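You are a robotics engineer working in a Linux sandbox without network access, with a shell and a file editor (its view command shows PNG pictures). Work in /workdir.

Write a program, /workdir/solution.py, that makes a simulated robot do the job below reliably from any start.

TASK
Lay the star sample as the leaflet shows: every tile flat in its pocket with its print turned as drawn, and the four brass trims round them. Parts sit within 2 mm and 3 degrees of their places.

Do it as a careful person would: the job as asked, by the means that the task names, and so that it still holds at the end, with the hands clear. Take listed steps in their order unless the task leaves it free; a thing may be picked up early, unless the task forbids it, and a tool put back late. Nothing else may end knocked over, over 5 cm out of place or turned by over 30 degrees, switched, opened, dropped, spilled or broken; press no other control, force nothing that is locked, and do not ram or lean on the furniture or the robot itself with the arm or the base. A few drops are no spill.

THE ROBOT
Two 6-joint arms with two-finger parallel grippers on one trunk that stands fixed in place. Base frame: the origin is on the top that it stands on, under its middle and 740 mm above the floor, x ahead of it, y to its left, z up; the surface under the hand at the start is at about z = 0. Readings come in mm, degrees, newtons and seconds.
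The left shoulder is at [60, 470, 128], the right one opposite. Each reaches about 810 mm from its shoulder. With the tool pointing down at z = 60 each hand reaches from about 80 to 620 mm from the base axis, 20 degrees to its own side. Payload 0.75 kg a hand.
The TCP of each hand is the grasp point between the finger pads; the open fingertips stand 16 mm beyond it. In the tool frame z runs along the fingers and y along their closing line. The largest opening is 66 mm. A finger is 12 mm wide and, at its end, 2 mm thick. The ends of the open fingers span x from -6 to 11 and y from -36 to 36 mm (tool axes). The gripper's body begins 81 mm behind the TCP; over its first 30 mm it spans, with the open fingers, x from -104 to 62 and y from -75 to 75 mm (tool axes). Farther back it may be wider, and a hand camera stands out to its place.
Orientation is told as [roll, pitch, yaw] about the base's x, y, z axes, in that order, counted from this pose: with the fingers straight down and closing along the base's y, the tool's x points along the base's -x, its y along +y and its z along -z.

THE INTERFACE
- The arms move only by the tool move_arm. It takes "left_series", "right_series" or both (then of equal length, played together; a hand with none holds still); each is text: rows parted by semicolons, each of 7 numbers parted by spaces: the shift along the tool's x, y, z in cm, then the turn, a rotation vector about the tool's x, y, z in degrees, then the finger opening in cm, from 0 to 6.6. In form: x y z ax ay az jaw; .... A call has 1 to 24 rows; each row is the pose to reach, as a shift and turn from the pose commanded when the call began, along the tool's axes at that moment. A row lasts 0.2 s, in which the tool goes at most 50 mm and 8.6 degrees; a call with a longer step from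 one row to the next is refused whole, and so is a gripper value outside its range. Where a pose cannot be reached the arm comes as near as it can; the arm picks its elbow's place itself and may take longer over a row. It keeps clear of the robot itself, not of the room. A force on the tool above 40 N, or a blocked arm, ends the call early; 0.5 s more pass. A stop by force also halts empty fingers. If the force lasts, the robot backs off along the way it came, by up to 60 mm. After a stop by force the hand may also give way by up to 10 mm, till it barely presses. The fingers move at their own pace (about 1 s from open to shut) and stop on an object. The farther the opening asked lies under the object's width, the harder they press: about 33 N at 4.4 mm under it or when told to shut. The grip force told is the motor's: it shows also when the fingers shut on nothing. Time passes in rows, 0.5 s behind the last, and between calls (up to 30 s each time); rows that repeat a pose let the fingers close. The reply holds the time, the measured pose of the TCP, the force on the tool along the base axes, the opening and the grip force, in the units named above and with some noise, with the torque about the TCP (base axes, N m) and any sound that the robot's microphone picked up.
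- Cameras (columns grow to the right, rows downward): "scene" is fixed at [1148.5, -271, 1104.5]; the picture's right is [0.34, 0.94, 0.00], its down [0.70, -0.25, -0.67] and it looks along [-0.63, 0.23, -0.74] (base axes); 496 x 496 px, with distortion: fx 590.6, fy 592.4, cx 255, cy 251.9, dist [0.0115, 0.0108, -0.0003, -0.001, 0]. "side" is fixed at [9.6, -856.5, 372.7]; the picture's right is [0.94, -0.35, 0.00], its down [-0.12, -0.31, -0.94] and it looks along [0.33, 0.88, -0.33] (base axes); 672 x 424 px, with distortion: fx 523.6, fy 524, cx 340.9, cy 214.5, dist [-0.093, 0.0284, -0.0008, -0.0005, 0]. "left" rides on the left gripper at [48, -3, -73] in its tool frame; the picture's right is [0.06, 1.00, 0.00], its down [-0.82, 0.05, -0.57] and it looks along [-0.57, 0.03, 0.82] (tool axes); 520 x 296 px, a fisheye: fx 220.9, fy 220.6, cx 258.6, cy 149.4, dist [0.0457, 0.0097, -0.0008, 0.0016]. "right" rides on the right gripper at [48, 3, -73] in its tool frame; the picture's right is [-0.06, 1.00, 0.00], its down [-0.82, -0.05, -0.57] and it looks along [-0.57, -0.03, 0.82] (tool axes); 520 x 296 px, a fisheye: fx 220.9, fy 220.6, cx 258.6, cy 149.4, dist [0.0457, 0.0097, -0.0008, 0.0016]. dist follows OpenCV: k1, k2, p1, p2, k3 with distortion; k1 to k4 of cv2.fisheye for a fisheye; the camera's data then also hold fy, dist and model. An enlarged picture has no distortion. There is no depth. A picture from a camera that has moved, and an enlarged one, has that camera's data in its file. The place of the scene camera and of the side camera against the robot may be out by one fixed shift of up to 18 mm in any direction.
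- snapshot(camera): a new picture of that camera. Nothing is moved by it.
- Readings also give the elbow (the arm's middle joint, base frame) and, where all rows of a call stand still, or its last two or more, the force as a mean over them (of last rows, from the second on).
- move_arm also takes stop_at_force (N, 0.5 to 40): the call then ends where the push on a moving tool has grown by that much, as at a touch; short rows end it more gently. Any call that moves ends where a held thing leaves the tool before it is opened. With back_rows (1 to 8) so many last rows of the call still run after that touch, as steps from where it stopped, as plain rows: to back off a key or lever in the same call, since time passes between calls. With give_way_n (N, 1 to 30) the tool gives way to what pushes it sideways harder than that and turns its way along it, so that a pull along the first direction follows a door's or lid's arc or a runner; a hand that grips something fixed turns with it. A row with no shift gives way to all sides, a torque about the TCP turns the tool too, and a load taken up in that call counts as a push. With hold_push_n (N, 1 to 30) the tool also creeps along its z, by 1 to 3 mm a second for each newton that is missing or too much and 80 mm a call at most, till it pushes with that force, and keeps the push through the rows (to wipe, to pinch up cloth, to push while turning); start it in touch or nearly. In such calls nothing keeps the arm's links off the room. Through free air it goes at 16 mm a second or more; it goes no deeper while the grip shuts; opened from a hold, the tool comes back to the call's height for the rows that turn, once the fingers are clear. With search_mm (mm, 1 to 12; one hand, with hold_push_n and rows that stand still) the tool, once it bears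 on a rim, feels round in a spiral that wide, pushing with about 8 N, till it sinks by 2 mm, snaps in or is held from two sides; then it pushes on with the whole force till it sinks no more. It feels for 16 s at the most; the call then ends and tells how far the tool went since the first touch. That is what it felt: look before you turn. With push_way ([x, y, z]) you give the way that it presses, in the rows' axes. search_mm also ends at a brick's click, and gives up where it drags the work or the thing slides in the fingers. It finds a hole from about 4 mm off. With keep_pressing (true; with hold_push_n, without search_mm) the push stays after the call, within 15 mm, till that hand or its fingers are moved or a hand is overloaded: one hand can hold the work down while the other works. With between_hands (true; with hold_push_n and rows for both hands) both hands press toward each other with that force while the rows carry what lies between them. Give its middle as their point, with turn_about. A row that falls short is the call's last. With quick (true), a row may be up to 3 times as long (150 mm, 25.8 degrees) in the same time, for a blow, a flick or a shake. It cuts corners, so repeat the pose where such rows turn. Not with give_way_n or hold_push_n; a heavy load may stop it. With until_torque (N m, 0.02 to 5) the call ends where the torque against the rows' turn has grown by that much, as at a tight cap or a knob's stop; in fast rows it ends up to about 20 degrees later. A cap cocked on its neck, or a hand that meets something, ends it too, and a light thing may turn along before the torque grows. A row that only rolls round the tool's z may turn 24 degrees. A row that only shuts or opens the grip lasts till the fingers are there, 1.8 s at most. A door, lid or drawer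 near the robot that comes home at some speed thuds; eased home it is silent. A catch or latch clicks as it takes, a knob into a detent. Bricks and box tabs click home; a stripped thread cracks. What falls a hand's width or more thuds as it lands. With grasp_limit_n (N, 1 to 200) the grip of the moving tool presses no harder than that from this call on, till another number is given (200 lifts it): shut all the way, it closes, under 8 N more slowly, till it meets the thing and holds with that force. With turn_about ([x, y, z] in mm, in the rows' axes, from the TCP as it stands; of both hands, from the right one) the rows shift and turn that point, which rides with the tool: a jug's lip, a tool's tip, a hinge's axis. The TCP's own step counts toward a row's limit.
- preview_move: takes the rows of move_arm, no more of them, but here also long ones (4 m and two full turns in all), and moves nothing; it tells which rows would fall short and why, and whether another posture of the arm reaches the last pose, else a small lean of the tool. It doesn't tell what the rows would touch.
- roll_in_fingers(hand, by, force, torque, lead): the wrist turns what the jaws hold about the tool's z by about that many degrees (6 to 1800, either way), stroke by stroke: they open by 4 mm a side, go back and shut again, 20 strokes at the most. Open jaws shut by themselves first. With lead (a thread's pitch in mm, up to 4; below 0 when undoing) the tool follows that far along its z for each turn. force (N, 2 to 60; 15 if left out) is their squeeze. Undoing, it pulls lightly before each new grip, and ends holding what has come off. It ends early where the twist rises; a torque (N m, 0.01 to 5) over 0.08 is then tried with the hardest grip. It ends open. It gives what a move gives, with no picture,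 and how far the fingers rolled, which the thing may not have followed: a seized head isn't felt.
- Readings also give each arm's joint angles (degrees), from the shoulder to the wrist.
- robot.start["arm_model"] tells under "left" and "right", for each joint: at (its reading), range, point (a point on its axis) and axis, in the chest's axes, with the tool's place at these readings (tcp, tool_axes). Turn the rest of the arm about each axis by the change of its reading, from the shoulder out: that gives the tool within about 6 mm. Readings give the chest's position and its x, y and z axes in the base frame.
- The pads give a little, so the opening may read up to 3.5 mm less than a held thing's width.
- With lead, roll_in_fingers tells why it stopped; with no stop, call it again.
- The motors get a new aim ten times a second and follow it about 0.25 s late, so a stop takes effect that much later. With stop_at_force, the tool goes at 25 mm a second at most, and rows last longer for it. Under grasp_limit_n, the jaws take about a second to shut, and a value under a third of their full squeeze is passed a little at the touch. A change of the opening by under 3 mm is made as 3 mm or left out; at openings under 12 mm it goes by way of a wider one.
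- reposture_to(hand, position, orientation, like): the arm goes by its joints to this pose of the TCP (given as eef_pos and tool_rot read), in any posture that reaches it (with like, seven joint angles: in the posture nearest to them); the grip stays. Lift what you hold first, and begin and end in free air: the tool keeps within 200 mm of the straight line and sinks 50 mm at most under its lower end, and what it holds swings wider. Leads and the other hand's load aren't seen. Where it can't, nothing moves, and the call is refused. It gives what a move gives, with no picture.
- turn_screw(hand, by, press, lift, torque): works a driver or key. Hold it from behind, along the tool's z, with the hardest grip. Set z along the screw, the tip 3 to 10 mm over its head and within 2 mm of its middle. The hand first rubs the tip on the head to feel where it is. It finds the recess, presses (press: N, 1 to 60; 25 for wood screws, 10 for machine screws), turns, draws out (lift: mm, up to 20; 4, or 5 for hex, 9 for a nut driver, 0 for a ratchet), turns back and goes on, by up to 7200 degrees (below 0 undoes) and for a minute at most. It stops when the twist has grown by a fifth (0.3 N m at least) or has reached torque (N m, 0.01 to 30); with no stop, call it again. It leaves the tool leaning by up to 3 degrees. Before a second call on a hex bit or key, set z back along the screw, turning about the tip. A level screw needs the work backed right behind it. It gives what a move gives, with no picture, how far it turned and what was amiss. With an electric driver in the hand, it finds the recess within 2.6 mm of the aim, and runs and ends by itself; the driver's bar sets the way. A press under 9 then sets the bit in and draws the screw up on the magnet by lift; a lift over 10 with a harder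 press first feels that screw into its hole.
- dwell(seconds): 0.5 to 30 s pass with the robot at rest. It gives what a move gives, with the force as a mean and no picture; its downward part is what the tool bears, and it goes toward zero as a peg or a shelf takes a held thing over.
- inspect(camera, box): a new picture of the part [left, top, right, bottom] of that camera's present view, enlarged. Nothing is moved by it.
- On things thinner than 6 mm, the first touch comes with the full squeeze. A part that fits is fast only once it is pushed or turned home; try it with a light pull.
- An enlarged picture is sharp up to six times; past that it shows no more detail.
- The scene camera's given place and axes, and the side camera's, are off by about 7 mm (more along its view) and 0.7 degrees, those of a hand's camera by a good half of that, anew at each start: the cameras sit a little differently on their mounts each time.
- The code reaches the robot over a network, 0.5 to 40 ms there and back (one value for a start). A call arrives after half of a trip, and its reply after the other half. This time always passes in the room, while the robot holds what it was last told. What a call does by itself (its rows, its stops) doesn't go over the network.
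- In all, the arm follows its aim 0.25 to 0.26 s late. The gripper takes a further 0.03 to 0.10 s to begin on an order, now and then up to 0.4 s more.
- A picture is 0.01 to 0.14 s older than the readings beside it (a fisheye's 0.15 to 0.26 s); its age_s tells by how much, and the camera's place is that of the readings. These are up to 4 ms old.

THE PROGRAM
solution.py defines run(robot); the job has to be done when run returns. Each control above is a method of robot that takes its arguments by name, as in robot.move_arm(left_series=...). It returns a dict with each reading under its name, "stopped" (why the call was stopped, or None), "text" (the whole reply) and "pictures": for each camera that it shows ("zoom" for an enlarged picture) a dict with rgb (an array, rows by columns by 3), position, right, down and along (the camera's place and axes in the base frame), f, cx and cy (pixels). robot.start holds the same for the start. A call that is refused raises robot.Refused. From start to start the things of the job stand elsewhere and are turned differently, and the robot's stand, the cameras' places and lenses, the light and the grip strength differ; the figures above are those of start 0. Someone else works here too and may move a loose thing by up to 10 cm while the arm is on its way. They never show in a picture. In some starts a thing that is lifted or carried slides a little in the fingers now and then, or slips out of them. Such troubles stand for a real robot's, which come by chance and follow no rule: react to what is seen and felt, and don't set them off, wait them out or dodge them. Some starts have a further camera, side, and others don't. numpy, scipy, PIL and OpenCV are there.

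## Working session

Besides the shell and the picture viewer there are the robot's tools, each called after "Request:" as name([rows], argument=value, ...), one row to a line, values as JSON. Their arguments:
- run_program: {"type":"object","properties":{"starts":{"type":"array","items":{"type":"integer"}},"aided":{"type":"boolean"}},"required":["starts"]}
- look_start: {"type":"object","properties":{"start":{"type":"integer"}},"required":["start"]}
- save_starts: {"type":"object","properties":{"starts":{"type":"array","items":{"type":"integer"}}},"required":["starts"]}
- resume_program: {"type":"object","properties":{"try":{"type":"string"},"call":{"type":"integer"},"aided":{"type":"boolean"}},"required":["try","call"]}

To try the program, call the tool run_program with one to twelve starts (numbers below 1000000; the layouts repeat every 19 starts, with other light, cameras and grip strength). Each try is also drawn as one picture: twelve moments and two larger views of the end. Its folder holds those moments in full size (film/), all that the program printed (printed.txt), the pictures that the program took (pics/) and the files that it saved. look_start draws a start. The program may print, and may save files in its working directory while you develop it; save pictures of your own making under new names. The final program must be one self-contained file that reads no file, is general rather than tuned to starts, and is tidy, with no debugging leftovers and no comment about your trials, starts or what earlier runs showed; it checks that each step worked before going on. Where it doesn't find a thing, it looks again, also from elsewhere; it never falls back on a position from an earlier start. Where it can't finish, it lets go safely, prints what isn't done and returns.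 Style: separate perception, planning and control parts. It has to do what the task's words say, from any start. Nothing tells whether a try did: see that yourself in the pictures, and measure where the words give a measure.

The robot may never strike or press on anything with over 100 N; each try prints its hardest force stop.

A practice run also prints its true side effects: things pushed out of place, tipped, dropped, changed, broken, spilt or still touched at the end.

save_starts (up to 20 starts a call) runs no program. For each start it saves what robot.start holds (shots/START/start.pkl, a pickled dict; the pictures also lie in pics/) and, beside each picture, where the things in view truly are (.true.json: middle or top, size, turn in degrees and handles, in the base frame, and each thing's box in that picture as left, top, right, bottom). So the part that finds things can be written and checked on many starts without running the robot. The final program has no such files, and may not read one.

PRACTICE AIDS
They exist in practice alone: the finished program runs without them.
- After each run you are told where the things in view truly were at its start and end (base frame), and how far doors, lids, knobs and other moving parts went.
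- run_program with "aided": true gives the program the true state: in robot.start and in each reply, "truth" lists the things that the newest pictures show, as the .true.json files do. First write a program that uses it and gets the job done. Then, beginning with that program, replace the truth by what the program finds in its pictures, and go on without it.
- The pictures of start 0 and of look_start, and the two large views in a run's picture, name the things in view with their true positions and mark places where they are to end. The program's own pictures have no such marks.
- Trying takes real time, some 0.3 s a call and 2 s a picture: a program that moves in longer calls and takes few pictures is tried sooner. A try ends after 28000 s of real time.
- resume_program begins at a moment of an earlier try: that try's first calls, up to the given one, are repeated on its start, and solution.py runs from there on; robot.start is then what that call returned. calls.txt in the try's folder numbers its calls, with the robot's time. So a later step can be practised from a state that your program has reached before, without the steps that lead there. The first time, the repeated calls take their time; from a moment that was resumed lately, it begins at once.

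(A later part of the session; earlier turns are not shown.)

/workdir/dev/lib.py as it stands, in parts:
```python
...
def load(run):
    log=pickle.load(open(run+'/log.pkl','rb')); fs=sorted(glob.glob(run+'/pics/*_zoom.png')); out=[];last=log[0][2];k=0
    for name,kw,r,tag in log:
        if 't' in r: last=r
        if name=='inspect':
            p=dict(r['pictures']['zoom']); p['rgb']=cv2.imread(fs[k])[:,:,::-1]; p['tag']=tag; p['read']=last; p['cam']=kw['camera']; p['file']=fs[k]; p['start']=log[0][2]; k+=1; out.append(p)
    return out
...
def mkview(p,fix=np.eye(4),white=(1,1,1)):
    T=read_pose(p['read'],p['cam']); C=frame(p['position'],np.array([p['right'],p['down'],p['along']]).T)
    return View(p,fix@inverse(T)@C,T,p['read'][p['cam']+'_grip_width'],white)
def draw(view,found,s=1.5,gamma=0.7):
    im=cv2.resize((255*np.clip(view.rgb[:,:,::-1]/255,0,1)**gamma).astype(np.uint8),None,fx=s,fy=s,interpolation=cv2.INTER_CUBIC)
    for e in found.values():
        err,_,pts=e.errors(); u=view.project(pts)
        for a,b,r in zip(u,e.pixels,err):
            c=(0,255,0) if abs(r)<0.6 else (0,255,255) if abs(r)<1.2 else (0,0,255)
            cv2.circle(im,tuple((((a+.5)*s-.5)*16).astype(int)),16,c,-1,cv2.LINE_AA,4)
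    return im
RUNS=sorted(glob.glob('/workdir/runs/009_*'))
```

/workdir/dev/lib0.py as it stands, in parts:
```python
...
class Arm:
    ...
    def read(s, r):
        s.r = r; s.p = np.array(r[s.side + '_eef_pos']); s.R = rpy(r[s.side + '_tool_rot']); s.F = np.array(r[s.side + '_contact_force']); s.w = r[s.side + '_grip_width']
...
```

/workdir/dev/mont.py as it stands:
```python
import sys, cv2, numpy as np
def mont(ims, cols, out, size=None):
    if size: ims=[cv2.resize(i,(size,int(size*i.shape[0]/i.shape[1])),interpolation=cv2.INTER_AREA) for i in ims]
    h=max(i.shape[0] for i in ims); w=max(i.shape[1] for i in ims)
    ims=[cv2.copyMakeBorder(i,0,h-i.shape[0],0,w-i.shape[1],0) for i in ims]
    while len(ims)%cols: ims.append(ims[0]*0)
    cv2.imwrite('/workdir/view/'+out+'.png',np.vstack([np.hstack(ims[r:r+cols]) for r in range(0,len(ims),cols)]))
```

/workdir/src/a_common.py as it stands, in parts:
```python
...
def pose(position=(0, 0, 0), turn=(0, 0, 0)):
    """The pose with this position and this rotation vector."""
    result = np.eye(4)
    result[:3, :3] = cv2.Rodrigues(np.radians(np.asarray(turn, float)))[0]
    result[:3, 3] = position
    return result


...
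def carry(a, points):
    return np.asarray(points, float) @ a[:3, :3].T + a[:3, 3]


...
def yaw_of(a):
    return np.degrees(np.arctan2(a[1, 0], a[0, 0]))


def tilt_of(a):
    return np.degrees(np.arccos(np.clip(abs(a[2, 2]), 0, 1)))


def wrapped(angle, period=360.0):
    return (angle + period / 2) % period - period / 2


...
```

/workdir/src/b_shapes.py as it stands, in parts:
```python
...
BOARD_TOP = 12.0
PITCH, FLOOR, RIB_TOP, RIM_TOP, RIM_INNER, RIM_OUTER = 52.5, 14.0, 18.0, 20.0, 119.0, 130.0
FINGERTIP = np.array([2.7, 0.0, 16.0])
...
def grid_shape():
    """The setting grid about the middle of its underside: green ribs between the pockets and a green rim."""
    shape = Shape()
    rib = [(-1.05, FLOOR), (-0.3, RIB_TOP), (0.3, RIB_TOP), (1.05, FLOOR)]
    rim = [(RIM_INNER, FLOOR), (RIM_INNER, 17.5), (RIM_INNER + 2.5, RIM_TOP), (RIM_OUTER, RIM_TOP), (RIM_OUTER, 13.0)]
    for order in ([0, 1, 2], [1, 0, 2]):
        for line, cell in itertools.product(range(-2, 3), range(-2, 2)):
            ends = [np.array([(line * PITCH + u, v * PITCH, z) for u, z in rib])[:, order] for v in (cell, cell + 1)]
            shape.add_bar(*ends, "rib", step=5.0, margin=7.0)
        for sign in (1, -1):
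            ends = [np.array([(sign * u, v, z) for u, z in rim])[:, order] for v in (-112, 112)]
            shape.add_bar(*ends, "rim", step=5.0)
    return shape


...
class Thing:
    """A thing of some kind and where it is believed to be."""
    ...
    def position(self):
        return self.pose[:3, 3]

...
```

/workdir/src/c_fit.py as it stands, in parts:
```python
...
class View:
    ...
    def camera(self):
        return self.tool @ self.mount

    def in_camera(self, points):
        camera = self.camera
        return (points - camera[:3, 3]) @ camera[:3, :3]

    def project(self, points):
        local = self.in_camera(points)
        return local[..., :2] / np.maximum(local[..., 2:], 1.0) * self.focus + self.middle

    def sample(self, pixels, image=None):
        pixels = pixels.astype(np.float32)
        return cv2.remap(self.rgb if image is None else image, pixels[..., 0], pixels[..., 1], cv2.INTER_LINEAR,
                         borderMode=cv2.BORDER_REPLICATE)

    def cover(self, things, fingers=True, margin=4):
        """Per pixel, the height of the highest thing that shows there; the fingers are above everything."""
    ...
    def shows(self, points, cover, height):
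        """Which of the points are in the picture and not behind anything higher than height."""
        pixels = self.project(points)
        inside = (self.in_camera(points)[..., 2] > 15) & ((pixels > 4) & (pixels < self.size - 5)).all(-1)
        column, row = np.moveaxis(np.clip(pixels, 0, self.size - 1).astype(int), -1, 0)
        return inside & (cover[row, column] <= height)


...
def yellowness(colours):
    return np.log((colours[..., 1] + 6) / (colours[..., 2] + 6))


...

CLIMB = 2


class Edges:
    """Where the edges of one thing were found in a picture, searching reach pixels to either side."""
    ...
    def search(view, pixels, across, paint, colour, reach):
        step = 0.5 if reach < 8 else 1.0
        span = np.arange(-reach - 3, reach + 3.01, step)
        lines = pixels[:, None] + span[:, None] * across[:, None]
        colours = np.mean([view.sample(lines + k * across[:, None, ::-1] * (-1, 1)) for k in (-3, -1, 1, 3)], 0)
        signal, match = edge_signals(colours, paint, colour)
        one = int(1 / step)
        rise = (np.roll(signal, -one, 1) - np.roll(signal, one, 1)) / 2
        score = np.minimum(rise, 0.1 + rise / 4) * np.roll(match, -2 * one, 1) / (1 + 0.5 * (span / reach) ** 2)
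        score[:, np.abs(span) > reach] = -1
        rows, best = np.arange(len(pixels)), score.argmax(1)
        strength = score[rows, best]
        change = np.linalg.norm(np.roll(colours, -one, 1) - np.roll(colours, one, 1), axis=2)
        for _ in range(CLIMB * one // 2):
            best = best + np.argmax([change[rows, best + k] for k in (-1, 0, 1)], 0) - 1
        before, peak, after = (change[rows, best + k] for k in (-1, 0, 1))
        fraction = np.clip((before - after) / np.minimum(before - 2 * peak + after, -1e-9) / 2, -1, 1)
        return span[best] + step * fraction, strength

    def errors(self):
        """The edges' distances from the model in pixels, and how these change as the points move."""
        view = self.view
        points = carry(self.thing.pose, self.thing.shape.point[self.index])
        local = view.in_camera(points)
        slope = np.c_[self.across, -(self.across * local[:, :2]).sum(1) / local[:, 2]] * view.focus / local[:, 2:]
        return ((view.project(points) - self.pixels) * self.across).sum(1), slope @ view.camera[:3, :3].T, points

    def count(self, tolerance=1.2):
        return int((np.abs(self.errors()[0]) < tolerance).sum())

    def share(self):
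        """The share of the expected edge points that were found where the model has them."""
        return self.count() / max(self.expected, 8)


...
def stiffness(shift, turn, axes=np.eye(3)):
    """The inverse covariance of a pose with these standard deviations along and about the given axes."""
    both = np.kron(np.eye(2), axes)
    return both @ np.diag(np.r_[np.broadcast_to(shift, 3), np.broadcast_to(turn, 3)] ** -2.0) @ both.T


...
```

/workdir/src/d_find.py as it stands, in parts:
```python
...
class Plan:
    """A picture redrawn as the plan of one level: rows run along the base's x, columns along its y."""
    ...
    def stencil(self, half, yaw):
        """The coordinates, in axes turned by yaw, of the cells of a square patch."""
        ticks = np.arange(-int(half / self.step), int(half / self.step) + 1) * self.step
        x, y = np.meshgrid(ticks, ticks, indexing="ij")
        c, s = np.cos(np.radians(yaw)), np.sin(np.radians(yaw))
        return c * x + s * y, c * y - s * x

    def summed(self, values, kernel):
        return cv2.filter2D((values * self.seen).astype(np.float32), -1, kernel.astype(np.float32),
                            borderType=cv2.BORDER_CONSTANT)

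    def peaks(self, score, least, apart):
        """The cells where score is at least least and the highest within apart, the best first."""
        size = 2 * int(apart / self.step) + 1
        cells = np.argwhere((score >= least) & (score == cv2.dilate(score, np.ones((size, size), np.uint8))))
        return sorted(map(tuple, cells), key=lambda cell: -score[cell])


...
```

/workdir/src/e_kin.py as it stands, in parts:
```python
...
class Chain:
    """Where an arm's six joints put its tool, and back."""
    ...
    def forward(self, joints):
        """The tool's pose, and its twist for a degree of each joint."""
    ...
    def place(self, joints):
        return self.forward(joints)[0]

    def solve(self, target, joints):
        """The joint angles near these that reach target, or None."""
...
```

```bash
cd /workdir/dev && python - <<'E'
s=open('/workdir/src/c_fit.py').read()
s=s.replace("CLIMB = 2\n\n\n","").replace("range(CLIMB * one // 2)","range(one)")
open('/workdir/src/c_fit.py','w').write(s)
s=open('/workdir/src/b_shapes.py').read()
s=s.replace("52.5, 14.0, 18.0, 20.0, 119.0, 130.0","53.0, 14.0, 17.9, 20.0, 120.0, 130.0")
s=s.replace("rib = [(-1.05, FLOOR), (-0.3, RIB_TOP), (0.3, RIB_TOP), (1.05, FLOOR)]","rib = [(-1.0, FLOOR), (0.0, RIB_TOP), (1.0, FLOOR)]")
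s=s.replace("(RIM_INNER, 17.5), (RIM_INNER + 2.5, RIM_TOP), (RIM_OUTER, RIM_TOP), (RIM_OUTER, 13.0)","(RIM_INNER, 18.0), (RIM_INNER + 2, RIM_TOP), (RIM_OUTER, RIM_TOP), (RIM_OUTER, FLOOR)")
open('/workdir/src/b_shapes.py','w').write(s)
E
python g1.py > g1.txt; awk '{print $NF}' g1.txt | sort -n | head -5 | tr '\n' ' '; grep -E "^(4|17) " g1.txt
cat >> lib.py <<'E'
import json
def dataset(tags):
    """yields (K, side, tag, view with predicted tool, truth things)"""
    OUT=pickle.load(open('/workdir/dev/g1.pkl','rb'))
    for run in RUNS:
        K=run.split('start')[1]; tr=json.load(open(f'/workdir/shots/{K}/pics/000_scene.true.json'))['things']; ps=load(run)
        G=pose((*tr[0]['centre'][:2],0),(0,0,wrapped(tr[0]['yaw'],90)))
        for side in ('left','right'):
            os_=[o for o in OUT if o['K']==K and o['side']==side]; ch=Chain(ps[0]['start'],side); fix=os_[0]['fix']
            A=[];b=[]
            for o in os_:
                T,J=ch.forward(o['q']); d=ch.solve(o['T'],o['q'])-o['q']; W=np.diag([1,1,1,3,3,3.]); A.append(W@J); b.append(W@J@d)
            off=np.linalg.lstsq(np.vstack(A),np.concatenate(b),rcond=None)[0]
            p0=[p for p in ps if p['file']==os_[0]['file']][0]; v=mkview(p0,fix); v.tool=os_[0]['T']
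            X=carry(G,[((i-1.5)*53,(j-1.5)*53,14) for i in range(4) for j in range(4)]); X=X[v.shows(X,v.cover([]),30)]
            w=np.median(v.sample(v.project(X)[None])[0],0); lum=w.mean(); w=w/w.mean()
            for p in ps:
                if p['cam']==side and p['tag'] in tags:
                    v=mkview(p,fix,w); q=ch.solve(v.tool,np.array(p['read'][side+'_joint angles'])[Chain.JOINTS]); v.tool=ch.place(q+off); v.white=w; v.lum=lum; v.G=G
                    yield K,side,p['tag'],v,tr
E
cat > c1.py <<'E'
from lib import *
ims=[]
for K,side,tag,v,tr in dataset(['over']):
    pl=Plan(v,24,(330,300 if side=='left' else -300),190,1.0); im=(pl.rgb*(0.3+0.7*pl.seen[...,None]))[:,:,::-1].clip(0,255).astype(np.uint8).copy()
    for t in tr[1:]:
        c=np.array(t['centre'][:2])-pl.points[0,0,:2]; cv2.circle(im,(int(c[1]),int(c[0])),2,(0,0,255),-1)
    ims.append(im); print(K,side,v.white,round(v.lum))
mont(ims,4,'c1')
E
python c1.py
```

```text
0.65 0.68 0.71 0.73 0.74 17 left gridhi tw [-1.4 -7.1  0.2 -0.2 -3.7  0.5] off [ 1.91  0.12 -0.14 -3.36 -1.51  2.03] n 662 0.93
17 left grid tw [-2.4 -7.7  0.1  0.  -3.5 -0.9] off [ 1.91  0.01  0.04 -3.26 -1.61  1.86] n 295 0.90
17 left grid tw [-2.1 -6.6 -0.1  0.3 -3.4 -1.1] off [ 1.91 -0.02  0.1  -3.29 -1.42  1.88] n 609 0.92
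17 left grid tw [-0.7 -6.6  0.1  0.3 -3.5 -1.1] off [ 1.8   0.08 -0.09 -3.4  -1.35  1.81] n 317 0.80
17 left grid tw [-4.8 -7.9  0.6 -0.1 -3.2 -0.8] off [ 1.85  0.25 -0.46 -3.66 -1.36  2.01] n 561 0.94
17 right gridhi tw [-4.3  5.1  1.3  1.4 -0.9  1.1] off [ 0.85 -0.6   0.69 -0.29 -1.73 -0.24] n 737 0.90
17 right grid tw [-4.2  6.6  1.1  1.2 -1.   1.3] off [ 0.92 -0.35  0.41 -0.37 -1.57 -0.24] n 352 0.92
17 right grid tw [-2.7  5.6  0.8  1.2 -1.3  1.3] off [ 0.85 -0.52  0.71 -0.59 -1.9  -0.22] n 401 0.91
17 right grid tw [-1.8  6.6  0.7  1.5 -1.2  1.3] off [ 0.71 -0.39  0.52 -0.33 -2.05 -0.49] n 464 0.95
17 right grid tw [-4.   7.7  3.   1.5 -1.2  1.1] off [ 0.81 -0.09 -0.08 -0.29 -1.66 -0.45] n 475 0.96
4 left gridhi tw [ 0.5 -1.1 -0.1  0.8 -1.7  2. ] off [ 0.78  0.38 -0.55 -1.82  0.29  2.6 ] n 669 0.87
4 left grid tw [ 0.3 -0.3 -0.5  0.7 -1.5  1.5] off [ 0.67  0.09 -0.04 -1.75 -0.07  2.56] n 356 0.85
4 left grid tw [ 1.1  0.3 -0.   0.9 -1.3  1.3] off [ 0.53  0.18 -0.27 -1.66  0.28  2.36] n 612 0.89
4 left grid tw [ 1.4 -0.2 -0.7  0.9 -1.3  1.3] off [ 0.53  0.32 -0.37 -1.66  0.21  2.35] n 243 0.91
4 left grid tw [-0.7 -0.5 -1.4  0.7 -0.7  1.3] off [ 0.61  0.22 -0.25 -1.81  0.13  2.61] n 433 0.96
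4 right gridhi tw [ 1.4 -3.2 -2.5 -1.7  0.1  0.7] off [-0.06  0.7  -0.6  -0.57  1.49 -0.86] n 759 0.85
4 right grid tw [ 1.9 -4.7 -2.6 -1.5  0.3  0.8] off [-0.27  0.51 -0.34 -0.48  1.25 -1.  ] n 470 0.90
4 right grid tw [ 3.1 -4.1 -2.4 -1.9  0.2  0.9] off [-0.25  0.92 -1.03 -0.79  1.82 -0.91] n 438 0.94
4 right grid tw [ 2.7 -2.8 -2.4 -1.7 -0.1  0.9] off [-0.04  0.87 -0.95 -1.01  1.46 -0.6 ] n 315 0.92
4 right grid tw [ 1.4 -3.3 -4.9 -1.3 -0.4  0.9] off [-0.07  0.5  -0.19 -0.75  0.83 -0.7 ] n 451 0.92
1 left [0.96 1.01 1.03] 107
1 right [1.   1.01 0.99] 114
13 left [0.99 1.   1.01] 101
13 right [0.96 1.   1.04] 115
14 left [0.97 1.01 1.02] 114
14 right [0.96 1.01 1.03] 153
16 left [1.03 1.01 0.96] 85
16 right [1.05 0.99 0.96] 106
17 left [1.02 1.01 0.97] 105
17 right [0.99 1.01 1.  ] 117
4 left [1.04 1.01 0.95] 105
4 right [1.03 1.01 0.96] 64
8 left [1.08 1.02 0.9 ] 115
8 right [1.09 1.02 0.89] 108
9 left [0.96 1.01 1.03] 127
9 right [0.98 1.01 1.01] 123
```

View /workdir/view/c1.png

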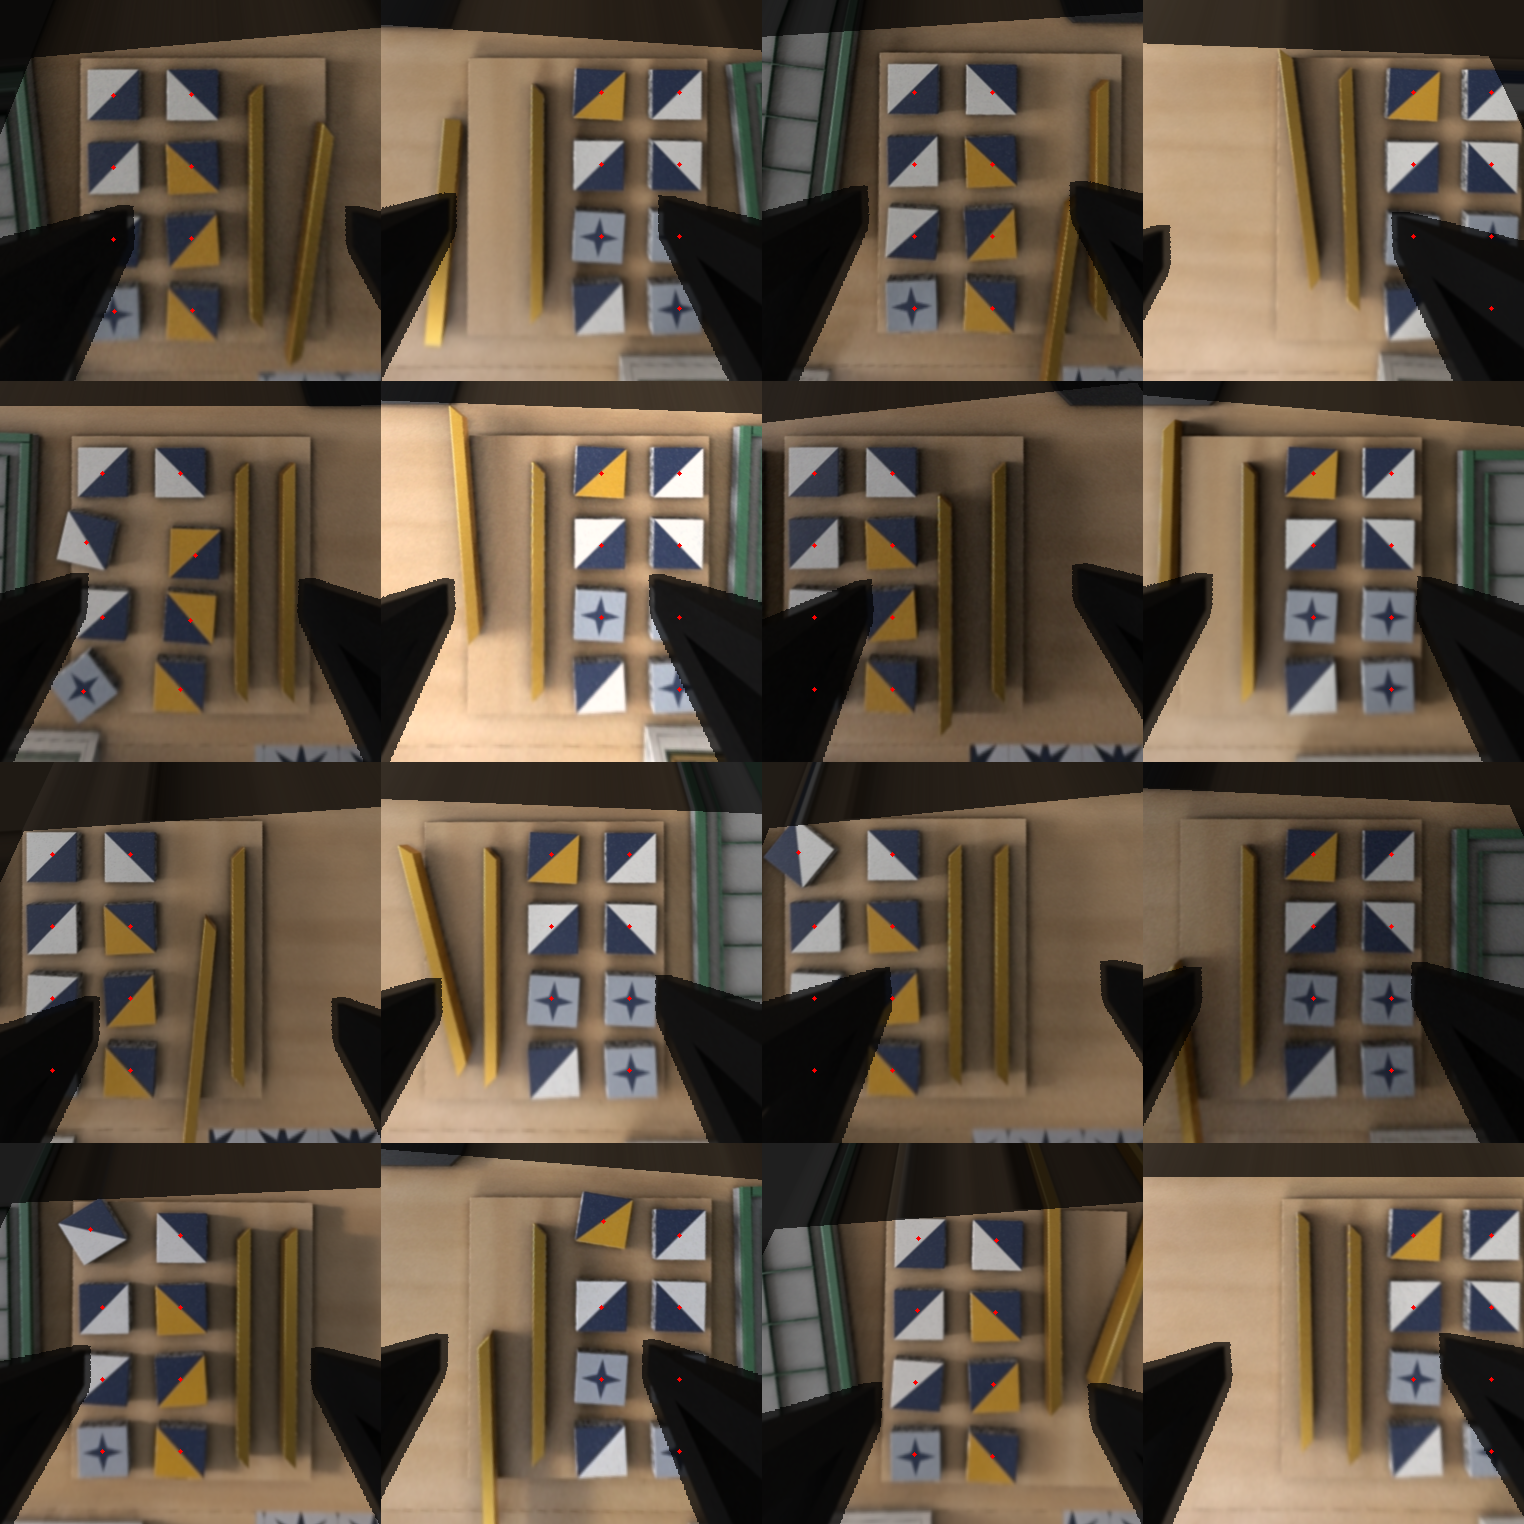

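```bash
cd /workdir/dev && cat > c2.py <<'E'
from lib import *
S={}
pts=[]
for K,side,tag,v,tr in dataset(['over','tile','gridhi','trim']):
    cov=v.cover([])
    for t in tr[1:]:
        T=pose((*t['centre'][:2],24),(0,0,t['yaw'])); X=carry(T,[(13,13,0),(-13,13,0),(-13,-13,0),(13,-13,0),(0,0,0),(15,0,0),(0,15,0),(-15,0,0),(0,-15,0)])
        if not v.shows(X,cov,30).all(): continue
        d=X[4]-v.camera[:3,3]; ang=np.degrees(np.arccos(-d[2]/np.linalg.norm(d)))
        if ang>55: continue
        c=v.sample(v.project(X)[None])[0]; k=t['name'].split()[0]
        if k=='corner': S.setdefault('pale',[]).append((*np.median(c[:4],0),v.lum,ang)); S.setdefault('star',[]).append((*c[4],v.lum,ang))
        else:
            i=c[:4,0].argmax(); lo=c[:4,0].argmin()
            j=np.argmax([c[5+m,0]+c[5+(m+1)%4,0] for m in range(4)]); S.setdefault('quad '+k,[]).append((j,0,0,1,0))
            S.setdefault(k,[]).append((*c[j],v.lum,ang)); S.setdefault('navy',[]).append((*c[(j+2)%4],v.lum,ang))
    if tag=='over':
        pl=Plan(v,24,(330,300 if side=='left' else -300),190,2.0); pts.append(pl.rgb[pl.seen])
for k,a in S.items():
    a=np.array(a)
    if k.startswith('quad'): print(k,np.bincount(a[:,0].astype(int))); continue
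    u=np.log((a[:,0]+6)/(a[:,1]+6)); w=np.log((a[:,2]+6)/(a[:,1]+6)); l=a[:,:3].mean(1)/a[:,3]; P=[0,2,50,98,100]
    print(k,len(a),'R/G',np.percentile(u,P),'B/G',np.percentile(w,P),'lum',np.percentile(l,P))
a=np.concatenate(pts); u=np.log((a[:,0]+6)/(a[:,1]+6)); w=np.log((a[:,2]+6)/(a[:,1]+6))
H=np.histogram2d(w,u,bins=(340,240),range=((-1.6,.7),(-.5,.7)))[0]; im=cv2.applyColorMap((255*np.log1p(H)/np.log1p(H.max())).astype(np.uint8),cv2.COLORMAP_JET); im=cv2.resize(im,None,fx=2,fy=2)
for x in np.arange(-.4,.7,.2): cv2.putText(im,'%.1f'%x,(int((x+.5)/1.2*480),12),0,.4,(255,255,255))
for y in np.arange(-1.4,.7,.2): cv2.putText(im,'%.1f'%y,(0,int((y+1.6)/2.3*680)),0,.4,(255,255,255))
cv2.imwrite('../view/c2.png',im)
E
python c2.py
```

```text
quad point [138]
point 138 R/G [-0.01 -0.01  0.01  0.03  0.04] B/G [-0.03 -0.02 -0.01  0.03  0.03] lum [1.37 1.4  1.64 2.02 2.06]
navy 212 R/G [-0.24 -0.2  -0.13 -0.04 -0.02] B/G [0.11 0.14 0.32 0.4  0.42] lum [0.35 0.37 0.49 0.91 1.14]
quad centre [ 0  0 74]
centre 74 R/G [0.14 0.19 0.28 0.3  0.31] B/G [-1.11 -1.1  -0.94 -0.38 -0.24] lum [0.81 0.82 0.97 1.29 1.5 ]
pale 53 R/G [-0.05 -0.05 -0.04 -0.02 -0.02] B/G [0.06 0.06 0.07 0.09 0.09] lum [1.04 1.04 1.29 1.5  1.51]
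star 53 R/G [-0.21 -0.19 -0.13 -0.07 -0.06] B/G [0.2  0.2  0.31 0.38 0.38] lum [0.39 0.41 0.53 0.72 0.76]
```

View /workdir/view/c2.png

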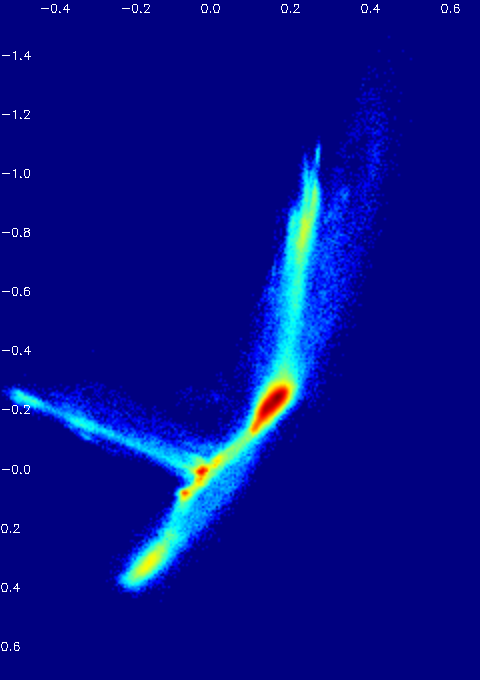

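```bash
cd /workdir/src && cat >> d_find.py <<'E'
def colour_votes(rgb):
    """For navy, light (white or pale blue) and yellow: per cell, +1 where it has that colour and -1 where not."""
    blue, green = -yellowness(rgb), np.log((rgb[..., 1] + 6) / (rgb[..., 0] + 6))
    navy = np.clip((blue - 0.14) / 0.04, -1, 1)
    light = np.minimum(-navy, np.clip(np.minimum(blue + 0.1, 0.16 - green) / 0.03, -1, 1))
    return navy, light, np.clip((-0.45 - blue) / 0.1, -1, 1)


def tile_guesses(plan):
    """Rough tiles, wherever the plan shows a tile's print."""
    navy, light, yellow = colour_votes(plan.rgb)
    labels, scores = [], []
    for yaw in np.arange(0.0, 360.0, 7.5):
        x, y = plan.stencil(36.0, yaw)
        face = np.maximum(abs(x), abs(y)) < 23.5
        bright, dark = face & (x + y > 2), face & (x + y < -2)
        dark_score = plan.summed(navy, dark / dark.sum())
        for kind, votes in (("point", light), ("centre", yellow)):
            bright_score = plan.summed(votes, bright / bright.sum())
            labels.append((kind, yaw))
            scores.append(np.minimum(bright_score, dark_score) / 2 + (bright_score + dark_score) / 4)
        if yaw < 90:
            reach = np.maximum(abs(x), abs(y)) + 2.6 * np.minimum(abs(x), abs(y))
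            star, ground = reach < 16, face & (reach > 25)
            star_score, ground_score = plan.summed(navy, star / star.sum()), plan.summed(light, ground / ground.sum())
            labels.append(("corner", yaw))
            scores.append(np.minimum(star_score + 0.2, ground_score) / 2 + (star_score + ground_score) / 4)
    best, guesses = np.argmax(scores, 0), []
    for cell in plan.peaks(np.max(scores, 0), 0.55, 24.0):
        kind, yaw = labels[best[cell]]
        tile = Thing(kind, pose(plan.points[cell] - (0, 0, TILE_HEIGHT), (0, 0, yaw)))
        if all(np.linalg.norm(tile.position - other.position) > 35 for other in guesses):
            guesses.append(tile)
    return guesses


def refine_loose(view, thing, others, reaches, shift=8.0, tilt=4.0):
    """Fit a thing that lies about where it is believed to; returns its Edges."""
    spring = stiffness(shift, (tilt, tilt, 8.0))
    if thing.kind == "trim":
        spring = stiffness(shift, (0.3, tilt, 8.0), thing.pose[:3, :3])
    return fit(view, [thing], reaches, free={thing: (thing.pose.copy(), spring)}, others=others)[thing]


def pixels_per_mm(view, point):
    return view.focus / max(view.in_camera(np.asarray(point, float))[2], 40.0)


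def find_tiles(view, middle, half, known=()):
    """The tiles that a picture shows round middle, apart from the known things."""
    plan = Plan(view, BOARD_TOP + TILE_HEIGHT, middle, half, 2.0)
    plan.seen &= view.shows(plan.points, view.cover(known, margin=0), 1.0)
    tiles = []
    for tile in tile_guesses(plan):
        scale = pixels_per_mm(view, tile.position)
        edges = refine_loose(view, tile, known, [max(2.5, scale * reach) for reach in (5, 4, 2.5, 1.5, 1)], shift=12.0)
        if edges.share() > 0.6 and edges.expected > 0.6 * len(tile.shape.point):
            tile.seen_from = 1 / scale / edges.count() ** 0.5
            tiles.append(tile)
    return tiles


def trim_guess(plan, votes):
    """The rough pose of the longest yellow bar in the plan, or None."""
    yaws, scores = np.arange(-90.0, 90.0, 2.0), []
    for yaw in yaws:
        x, y = plan.stencil(TRIM_LENGTH / 2, yaw)
        bar = (abs(x) < TRIM_LENGTH / 2) * np.exp(-0.5 * (y / 4.0) ** 2)
        scores.append(plan.summed(votes, bar / bar.sum()))
    turn, row, column = np.unravel_index(np.argmax(scores), np.shape(scores))
    if scores[turn][row, column] < 0.4:
        return None
    return pose((*plan.points[row, column, :2], BOARD_TOP), (0, 0, yaws[turn]))


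def end_count(edges):
    """How many points of a trim's mitred ends were found in place, and at how many of its two ends."""
    shape = edges.thing.shape
    index = edges.index[np.abs(edges.errors()[0]) < 1.2]
    ends = shape.point[index[np.abs(shape.along[index, 0]) < 0.9], 0]
    return len(ends), int((ends > 0).sum() > 2) + int((ends < 0).sum() > 2)


def find_trims(view, middle, half, known=()):
    """The trims that a picture shows round middle, apart from the known things."""
    plan = Plan(view, BOARD_TOP + TRIM_HEIGHT / 2, middle, half, 2.5)
    yellow, trims, spent = colour_votes(plan.rgb)[2], [], list(known)
    for _ in range(4):
        free = view.shows(plan.points, view.cover(spent, margin=1), 1.0)
        guess = trim_guess(plan, np.where(free, yellow, np.minimum(yellow, 0)))
        if guess is None:
            break
        scale, fits = pixels_per_mm(view, guess[:3, 3]), []
        for flip in (0, 180):
            trim = Thing("trim", guess @ pose(turn=(0, 0, flip)))
            fits.append(refine_loose(view, trim, known, [max(2.5, scale * reach) for reach in (12, 8, 6, 4, 2.5, 1.5)],
                                     shift=12.0))
        edges = max(fits, key=lambda each: end_count(each)[0] + 0.1 * each.count())
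        edges.thing.info = [(end_count(each), each.count()) for each in fits]
        good = edges.share() > 0.5 and end_count(edges)[1] > 0
        spent.append(edges.thing if good else Thing("trim", guess))
        trims += [edges.thing] * good
    return trims


E
cd ../dev && cat >> lib.py <<'E'
def overlay(v,things,s=1.0):
    im=draw(v,{},s)
    for t in things:
        sh=t.shape; P=carry(t.pose,sh.point); sight=(v.camera[:3,3]-P)@t.pose[:3,:3]; use=((sh.first*sight).sum(1)>0)!=((sh.second*sight).sum(1)>0); use&=v.in_camera(P)[:,2]>10
        c=dict(centre=(0,0,255),point=(0,255,0),corner=(255,0,255),trim=(255,255,0),grid=(0,255,255)).get(t.kind,(255,255,255))
        for a in v.project(P[use]): cv2.circle(im,tuple((((a+.5)*s-.5)*16).astype(int)),10,c,-1,cv2.LINE_AA,4)
    return im
E
cat > t1.py <<'E'
from lib import *
ims=[];E=[];t0=time.time()
for K,side,tag,v,tr in dataset(['over']):
    mid=(330,300 if side=='left' else -300)
    tiles=find_tiles(v,mid,200); trims=find_trims(v,mid,230,tiles)
    for t in tiles:
        d=[np.hypot(*(t.position[:2]-x['centre'][:2])) for x in tr]; x=tr[int(np.argmin(d))]
        if min(d)<15:
            E.append((*(t.position+(0,0,6)-x['centre']),tilt_of(t.pose),wrapped(yaw_of(t.pose)-x['yaw']+180*(t.kind=='centre'),90 if t.kind=='corner' else 360)))
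            if not x['name'].startswith(t.kind): print('KIND',K,side,t.kind,x['name'])
    print(K,side,len(tiles),[(t.position.round(),round(yaw_of(t.pose)),round(tilt_of(t.pose),1),t.info) for t in trims])
    ims.append(overlay(v,tiles+trims)[:330,60:460])
print(np.mean(E,0),np.std(E,0),np.abs(E).max(0),time.time()-t0); mont(ims,4,'t1')
E
python t1.py | sed 's/array//g; s/np.float64//g'
```

```text
1 left 6 [(([383., 422.,   8.]), 170, (4.3), [((14, 2), 101), ((23, 2), 115)])]
1 right 7 [(([ 349., -334.,   -3.]), 180, (3.7), [((13, 2), 125), ((14, 1), 124)]), (([ 379., -433.,    2.]), 176, (1.9), [((3, 1), 74), ((11, 2), 80)])]
13 left 8 [(([455., 408.,   7.]), -9, (2.5), [((15, 2), 114), ((7, 1), 108)]), (([337., 447.,  13.]), 0, (0.3), [((27, 2), 91), ((10, 1), 71)])]
13 right 5 [(([ 325., -284.,   14.]), 2, (0.9), [((14, 2), 89), ((10, 1), 82)]), (([ 302., -336.,  -19.]), -172, (3.2), [((11, 1), 121), ((22, 2), 133)])]
14 left 8 [(([340., 399.,   5.]), -1, (3.2), [((18, 2), 117), ((9, 1), 108)]), (([342., 352.,   8.]), 0, (0.7), [((16, 2), 87), ((6, 1), 73)])]
14 right 6 [(([ 282., -412.,  -14.]), -175, (1.5), [((8, 1), 108), ((18, 2), 120)]), (([ 341., -333.,    7.]), 180, (2.8), [((13, 2), 99), ((19, 2), 120)])]
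16 left 6 [(([343., 347.,   5.]), 0, (0.8), [((20, 2), 83), ((9, 1), 66)]), (([379., 292.,   2.]), 180, (2.2), [((20, 2), 98), ((26, 2), 118)])]
16 right 8 [(([ 344., -387.,   -5.]), 179, (2.8), [((11, 1), 68), ((19, 2), 81)]), (([ 296., -467.,    5.]), 0, (2.1), [((15, 1), 87), ((2, 0), 71)])]
17 left 6 [(([347., 348.,   3.]), 0, (1.0), [((20, 2), 111), ((5, 1), 80)]), (([415., 309.,  13.]), 174, (1.6), [((9, 1), 104), ((21, 2), 105)])]
17 right 8 [(([ 335., -438.,    6.]), -165, (3.0), [((11, 2), 112), ((19, 2), 112)]), (([ 350., -383.,    1.]), 179, (0.4), [((1, 0), 66), ((15, 2), 92)])]
4 left 5 [(([342., 349.,  10.]), 0, (0.6), [((13, 2), 93), ((3, 0), 78)]), (([351., 303.,  -0.]), 180, (2.8), [((13, 2), 117), ((19, 2), 125)])]
4 right 8 [(([ 346., -388.,   -2.]), 179, (1.9), [((12, 1), 70), ((17, 2), 79)]), (([ 463., -452.,    6.]), 8, (2.1), [((19, 2), 90), ((6, 1), 78)])]
8 left 8 [(([343., 400.,   8.]), -1, (3.0), [((18, 2), 105), ((6, 1), 90)]), (([347., 354.,   5.]), 0, (0.3), [((12, 2), 82), ((3, 0), 68)])]
8 right 6 [(([ 454., -384.,    7.]), 2, (1.6), [((17, 2), 88), ((14, 2), 85)]), (([ 350., -333.,   -1.]), 179, (1.5), [((13, 2), 117), ((20, 2), 130)])]
9 left 8 [(([262., 479.,  26.]), 159, (2.3), [((3, 1), 91), ((6, 1), 92)]), (([296., 403.,   4.]), -180, (1.0), [((5, 1), 94), ((11, 1), 101)])]
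9 right 6 [(([ 350., -278.,    4.]), 0, (0.6), [((17, 2), 103), ((11, 2), 74)]), (([ 328., -328.,    3.]), -179, (5.6), [((7, 1), 117), ((26, 2), 135)])]
[-0.47 -0.53  2.94  1.45 -0.25] [2.93 1.95 3.38 0.84 0.48] [10.28  6.57 10.28  3.91  1.76] 17.055602550506592
```

View /workdir/view/t1.png

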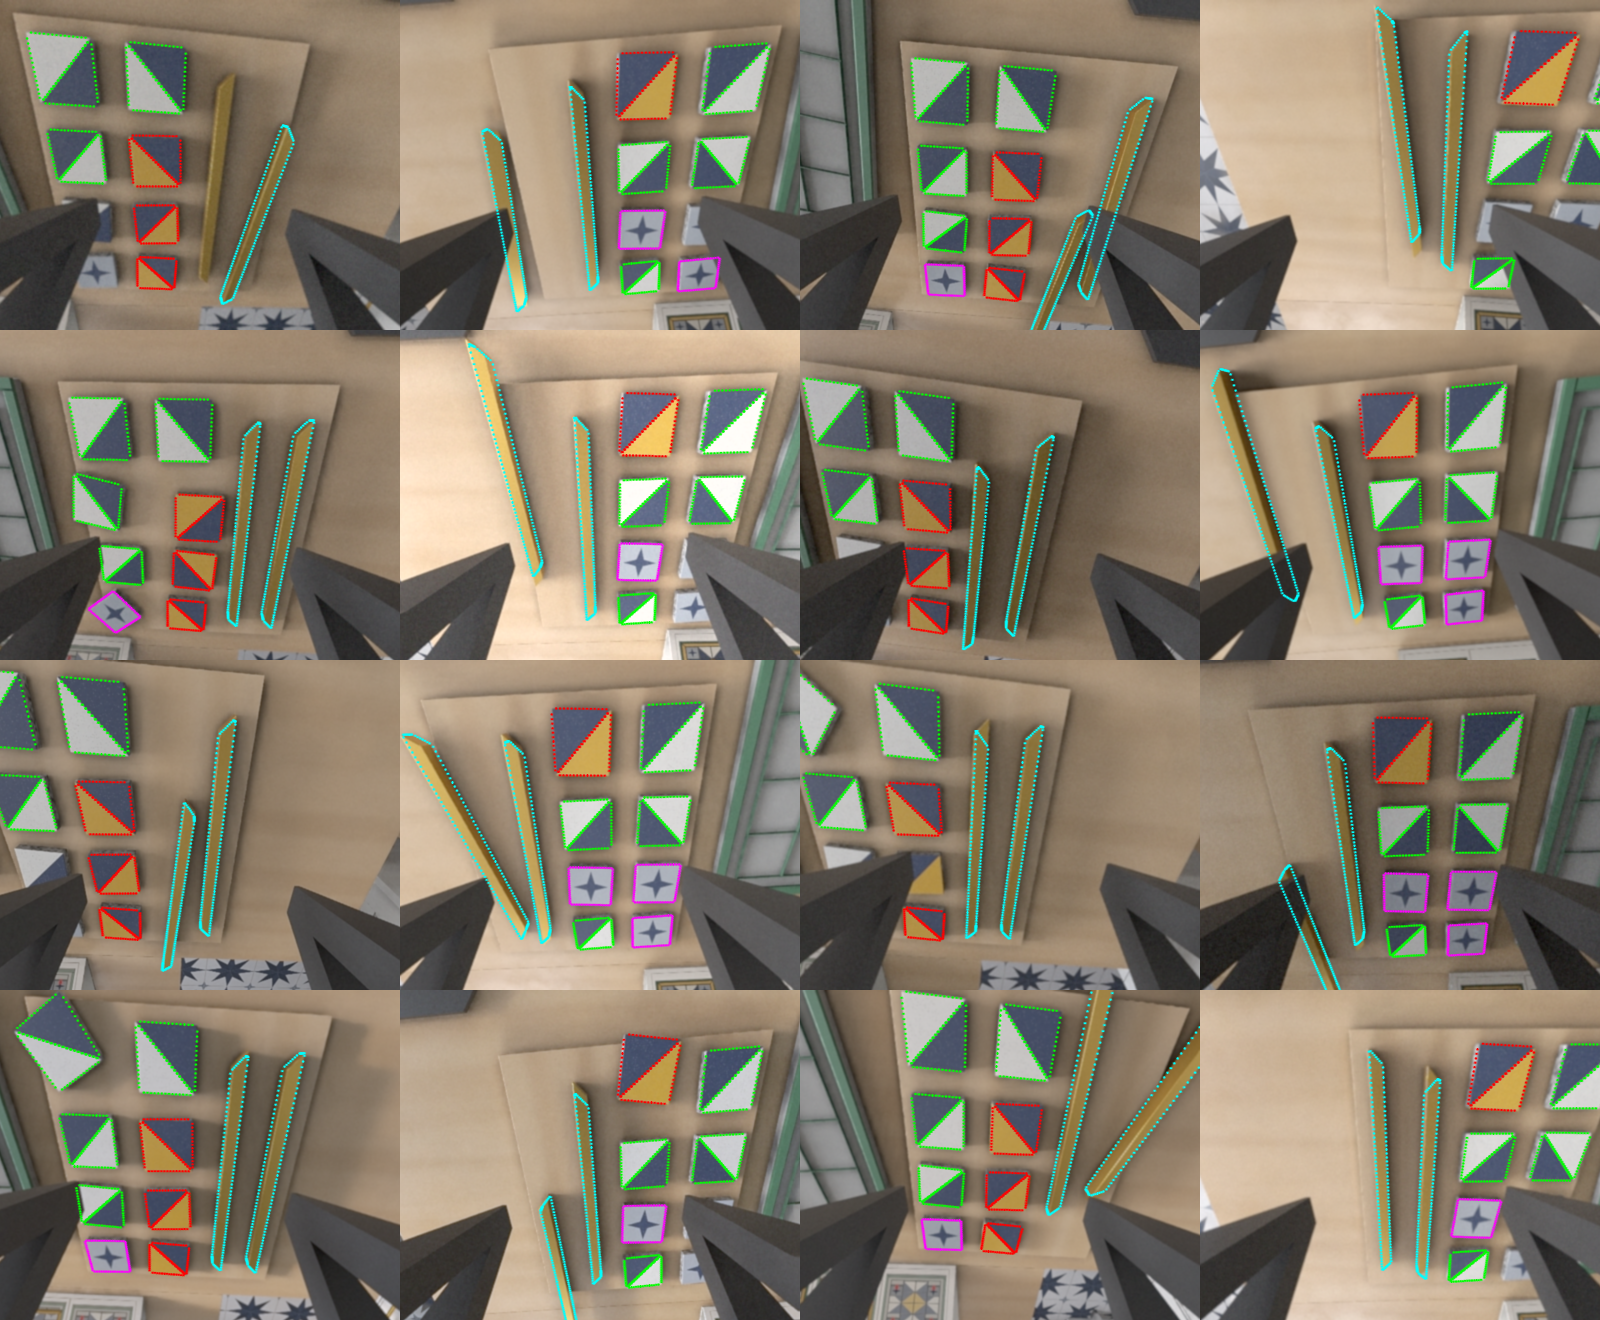

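```bash
cd /workdir/dev && cat > t2.py <<'E'
from lib import *
ims=[]
for run in ('008_start0','006_start0'):
    for p in load('/workdir/runs/'+run):
        if p['tag'] in('trim','side'):
            print(run,p['tag'],p['cam'],p['f'],p['position'],p['read']['left_tool_rot']); ims.append((255*(p['rgb'][:,:,::-1]/255.)**0.7).astype(np.uint8))
for K,side,tag,v,tr in dataset(['tile','over2']):
    if (K,side,tag) in [('4','left','tile'),('8','right','tile'),('13','right','over2'),('1','right','tile')]: ims.append(draw(v,{},1))
mont(ims[:9],3,'t2',500)
E
python t2.py
```

```text
008_start0 side side 6670.0 [   9.6 -856.5  372.7] [1.0, 1.0, -0.5]
008_start0 side side 6884.1 [   9.6 -856.5  372.7] [1.0, 1.0, -0.5]
008_start0 side side 4016.6 [   9.6 -856.5  372.7] [-0.4, -0.3, -0.1]
008_start0 side side 4394.9 [   9.6 -856.5  372.7] [-2.8, -1.4, -0.6]
008_start0 trim left 181.3 [282.3 352.8 169. ] [-3.7, -1.2, -0.5]
008_start0 trim left 181.3 [330.5 308.6 172. ] [-1.0, 3.6, 88.5]
008_start0 trim left 181.3 [325.8 451.7 162.8] [1.0, -3.8, -90.4]
008_start0 trim left 181.3 [373.4 362.3 169.1] [3.8, 1.1, -179.9]
```

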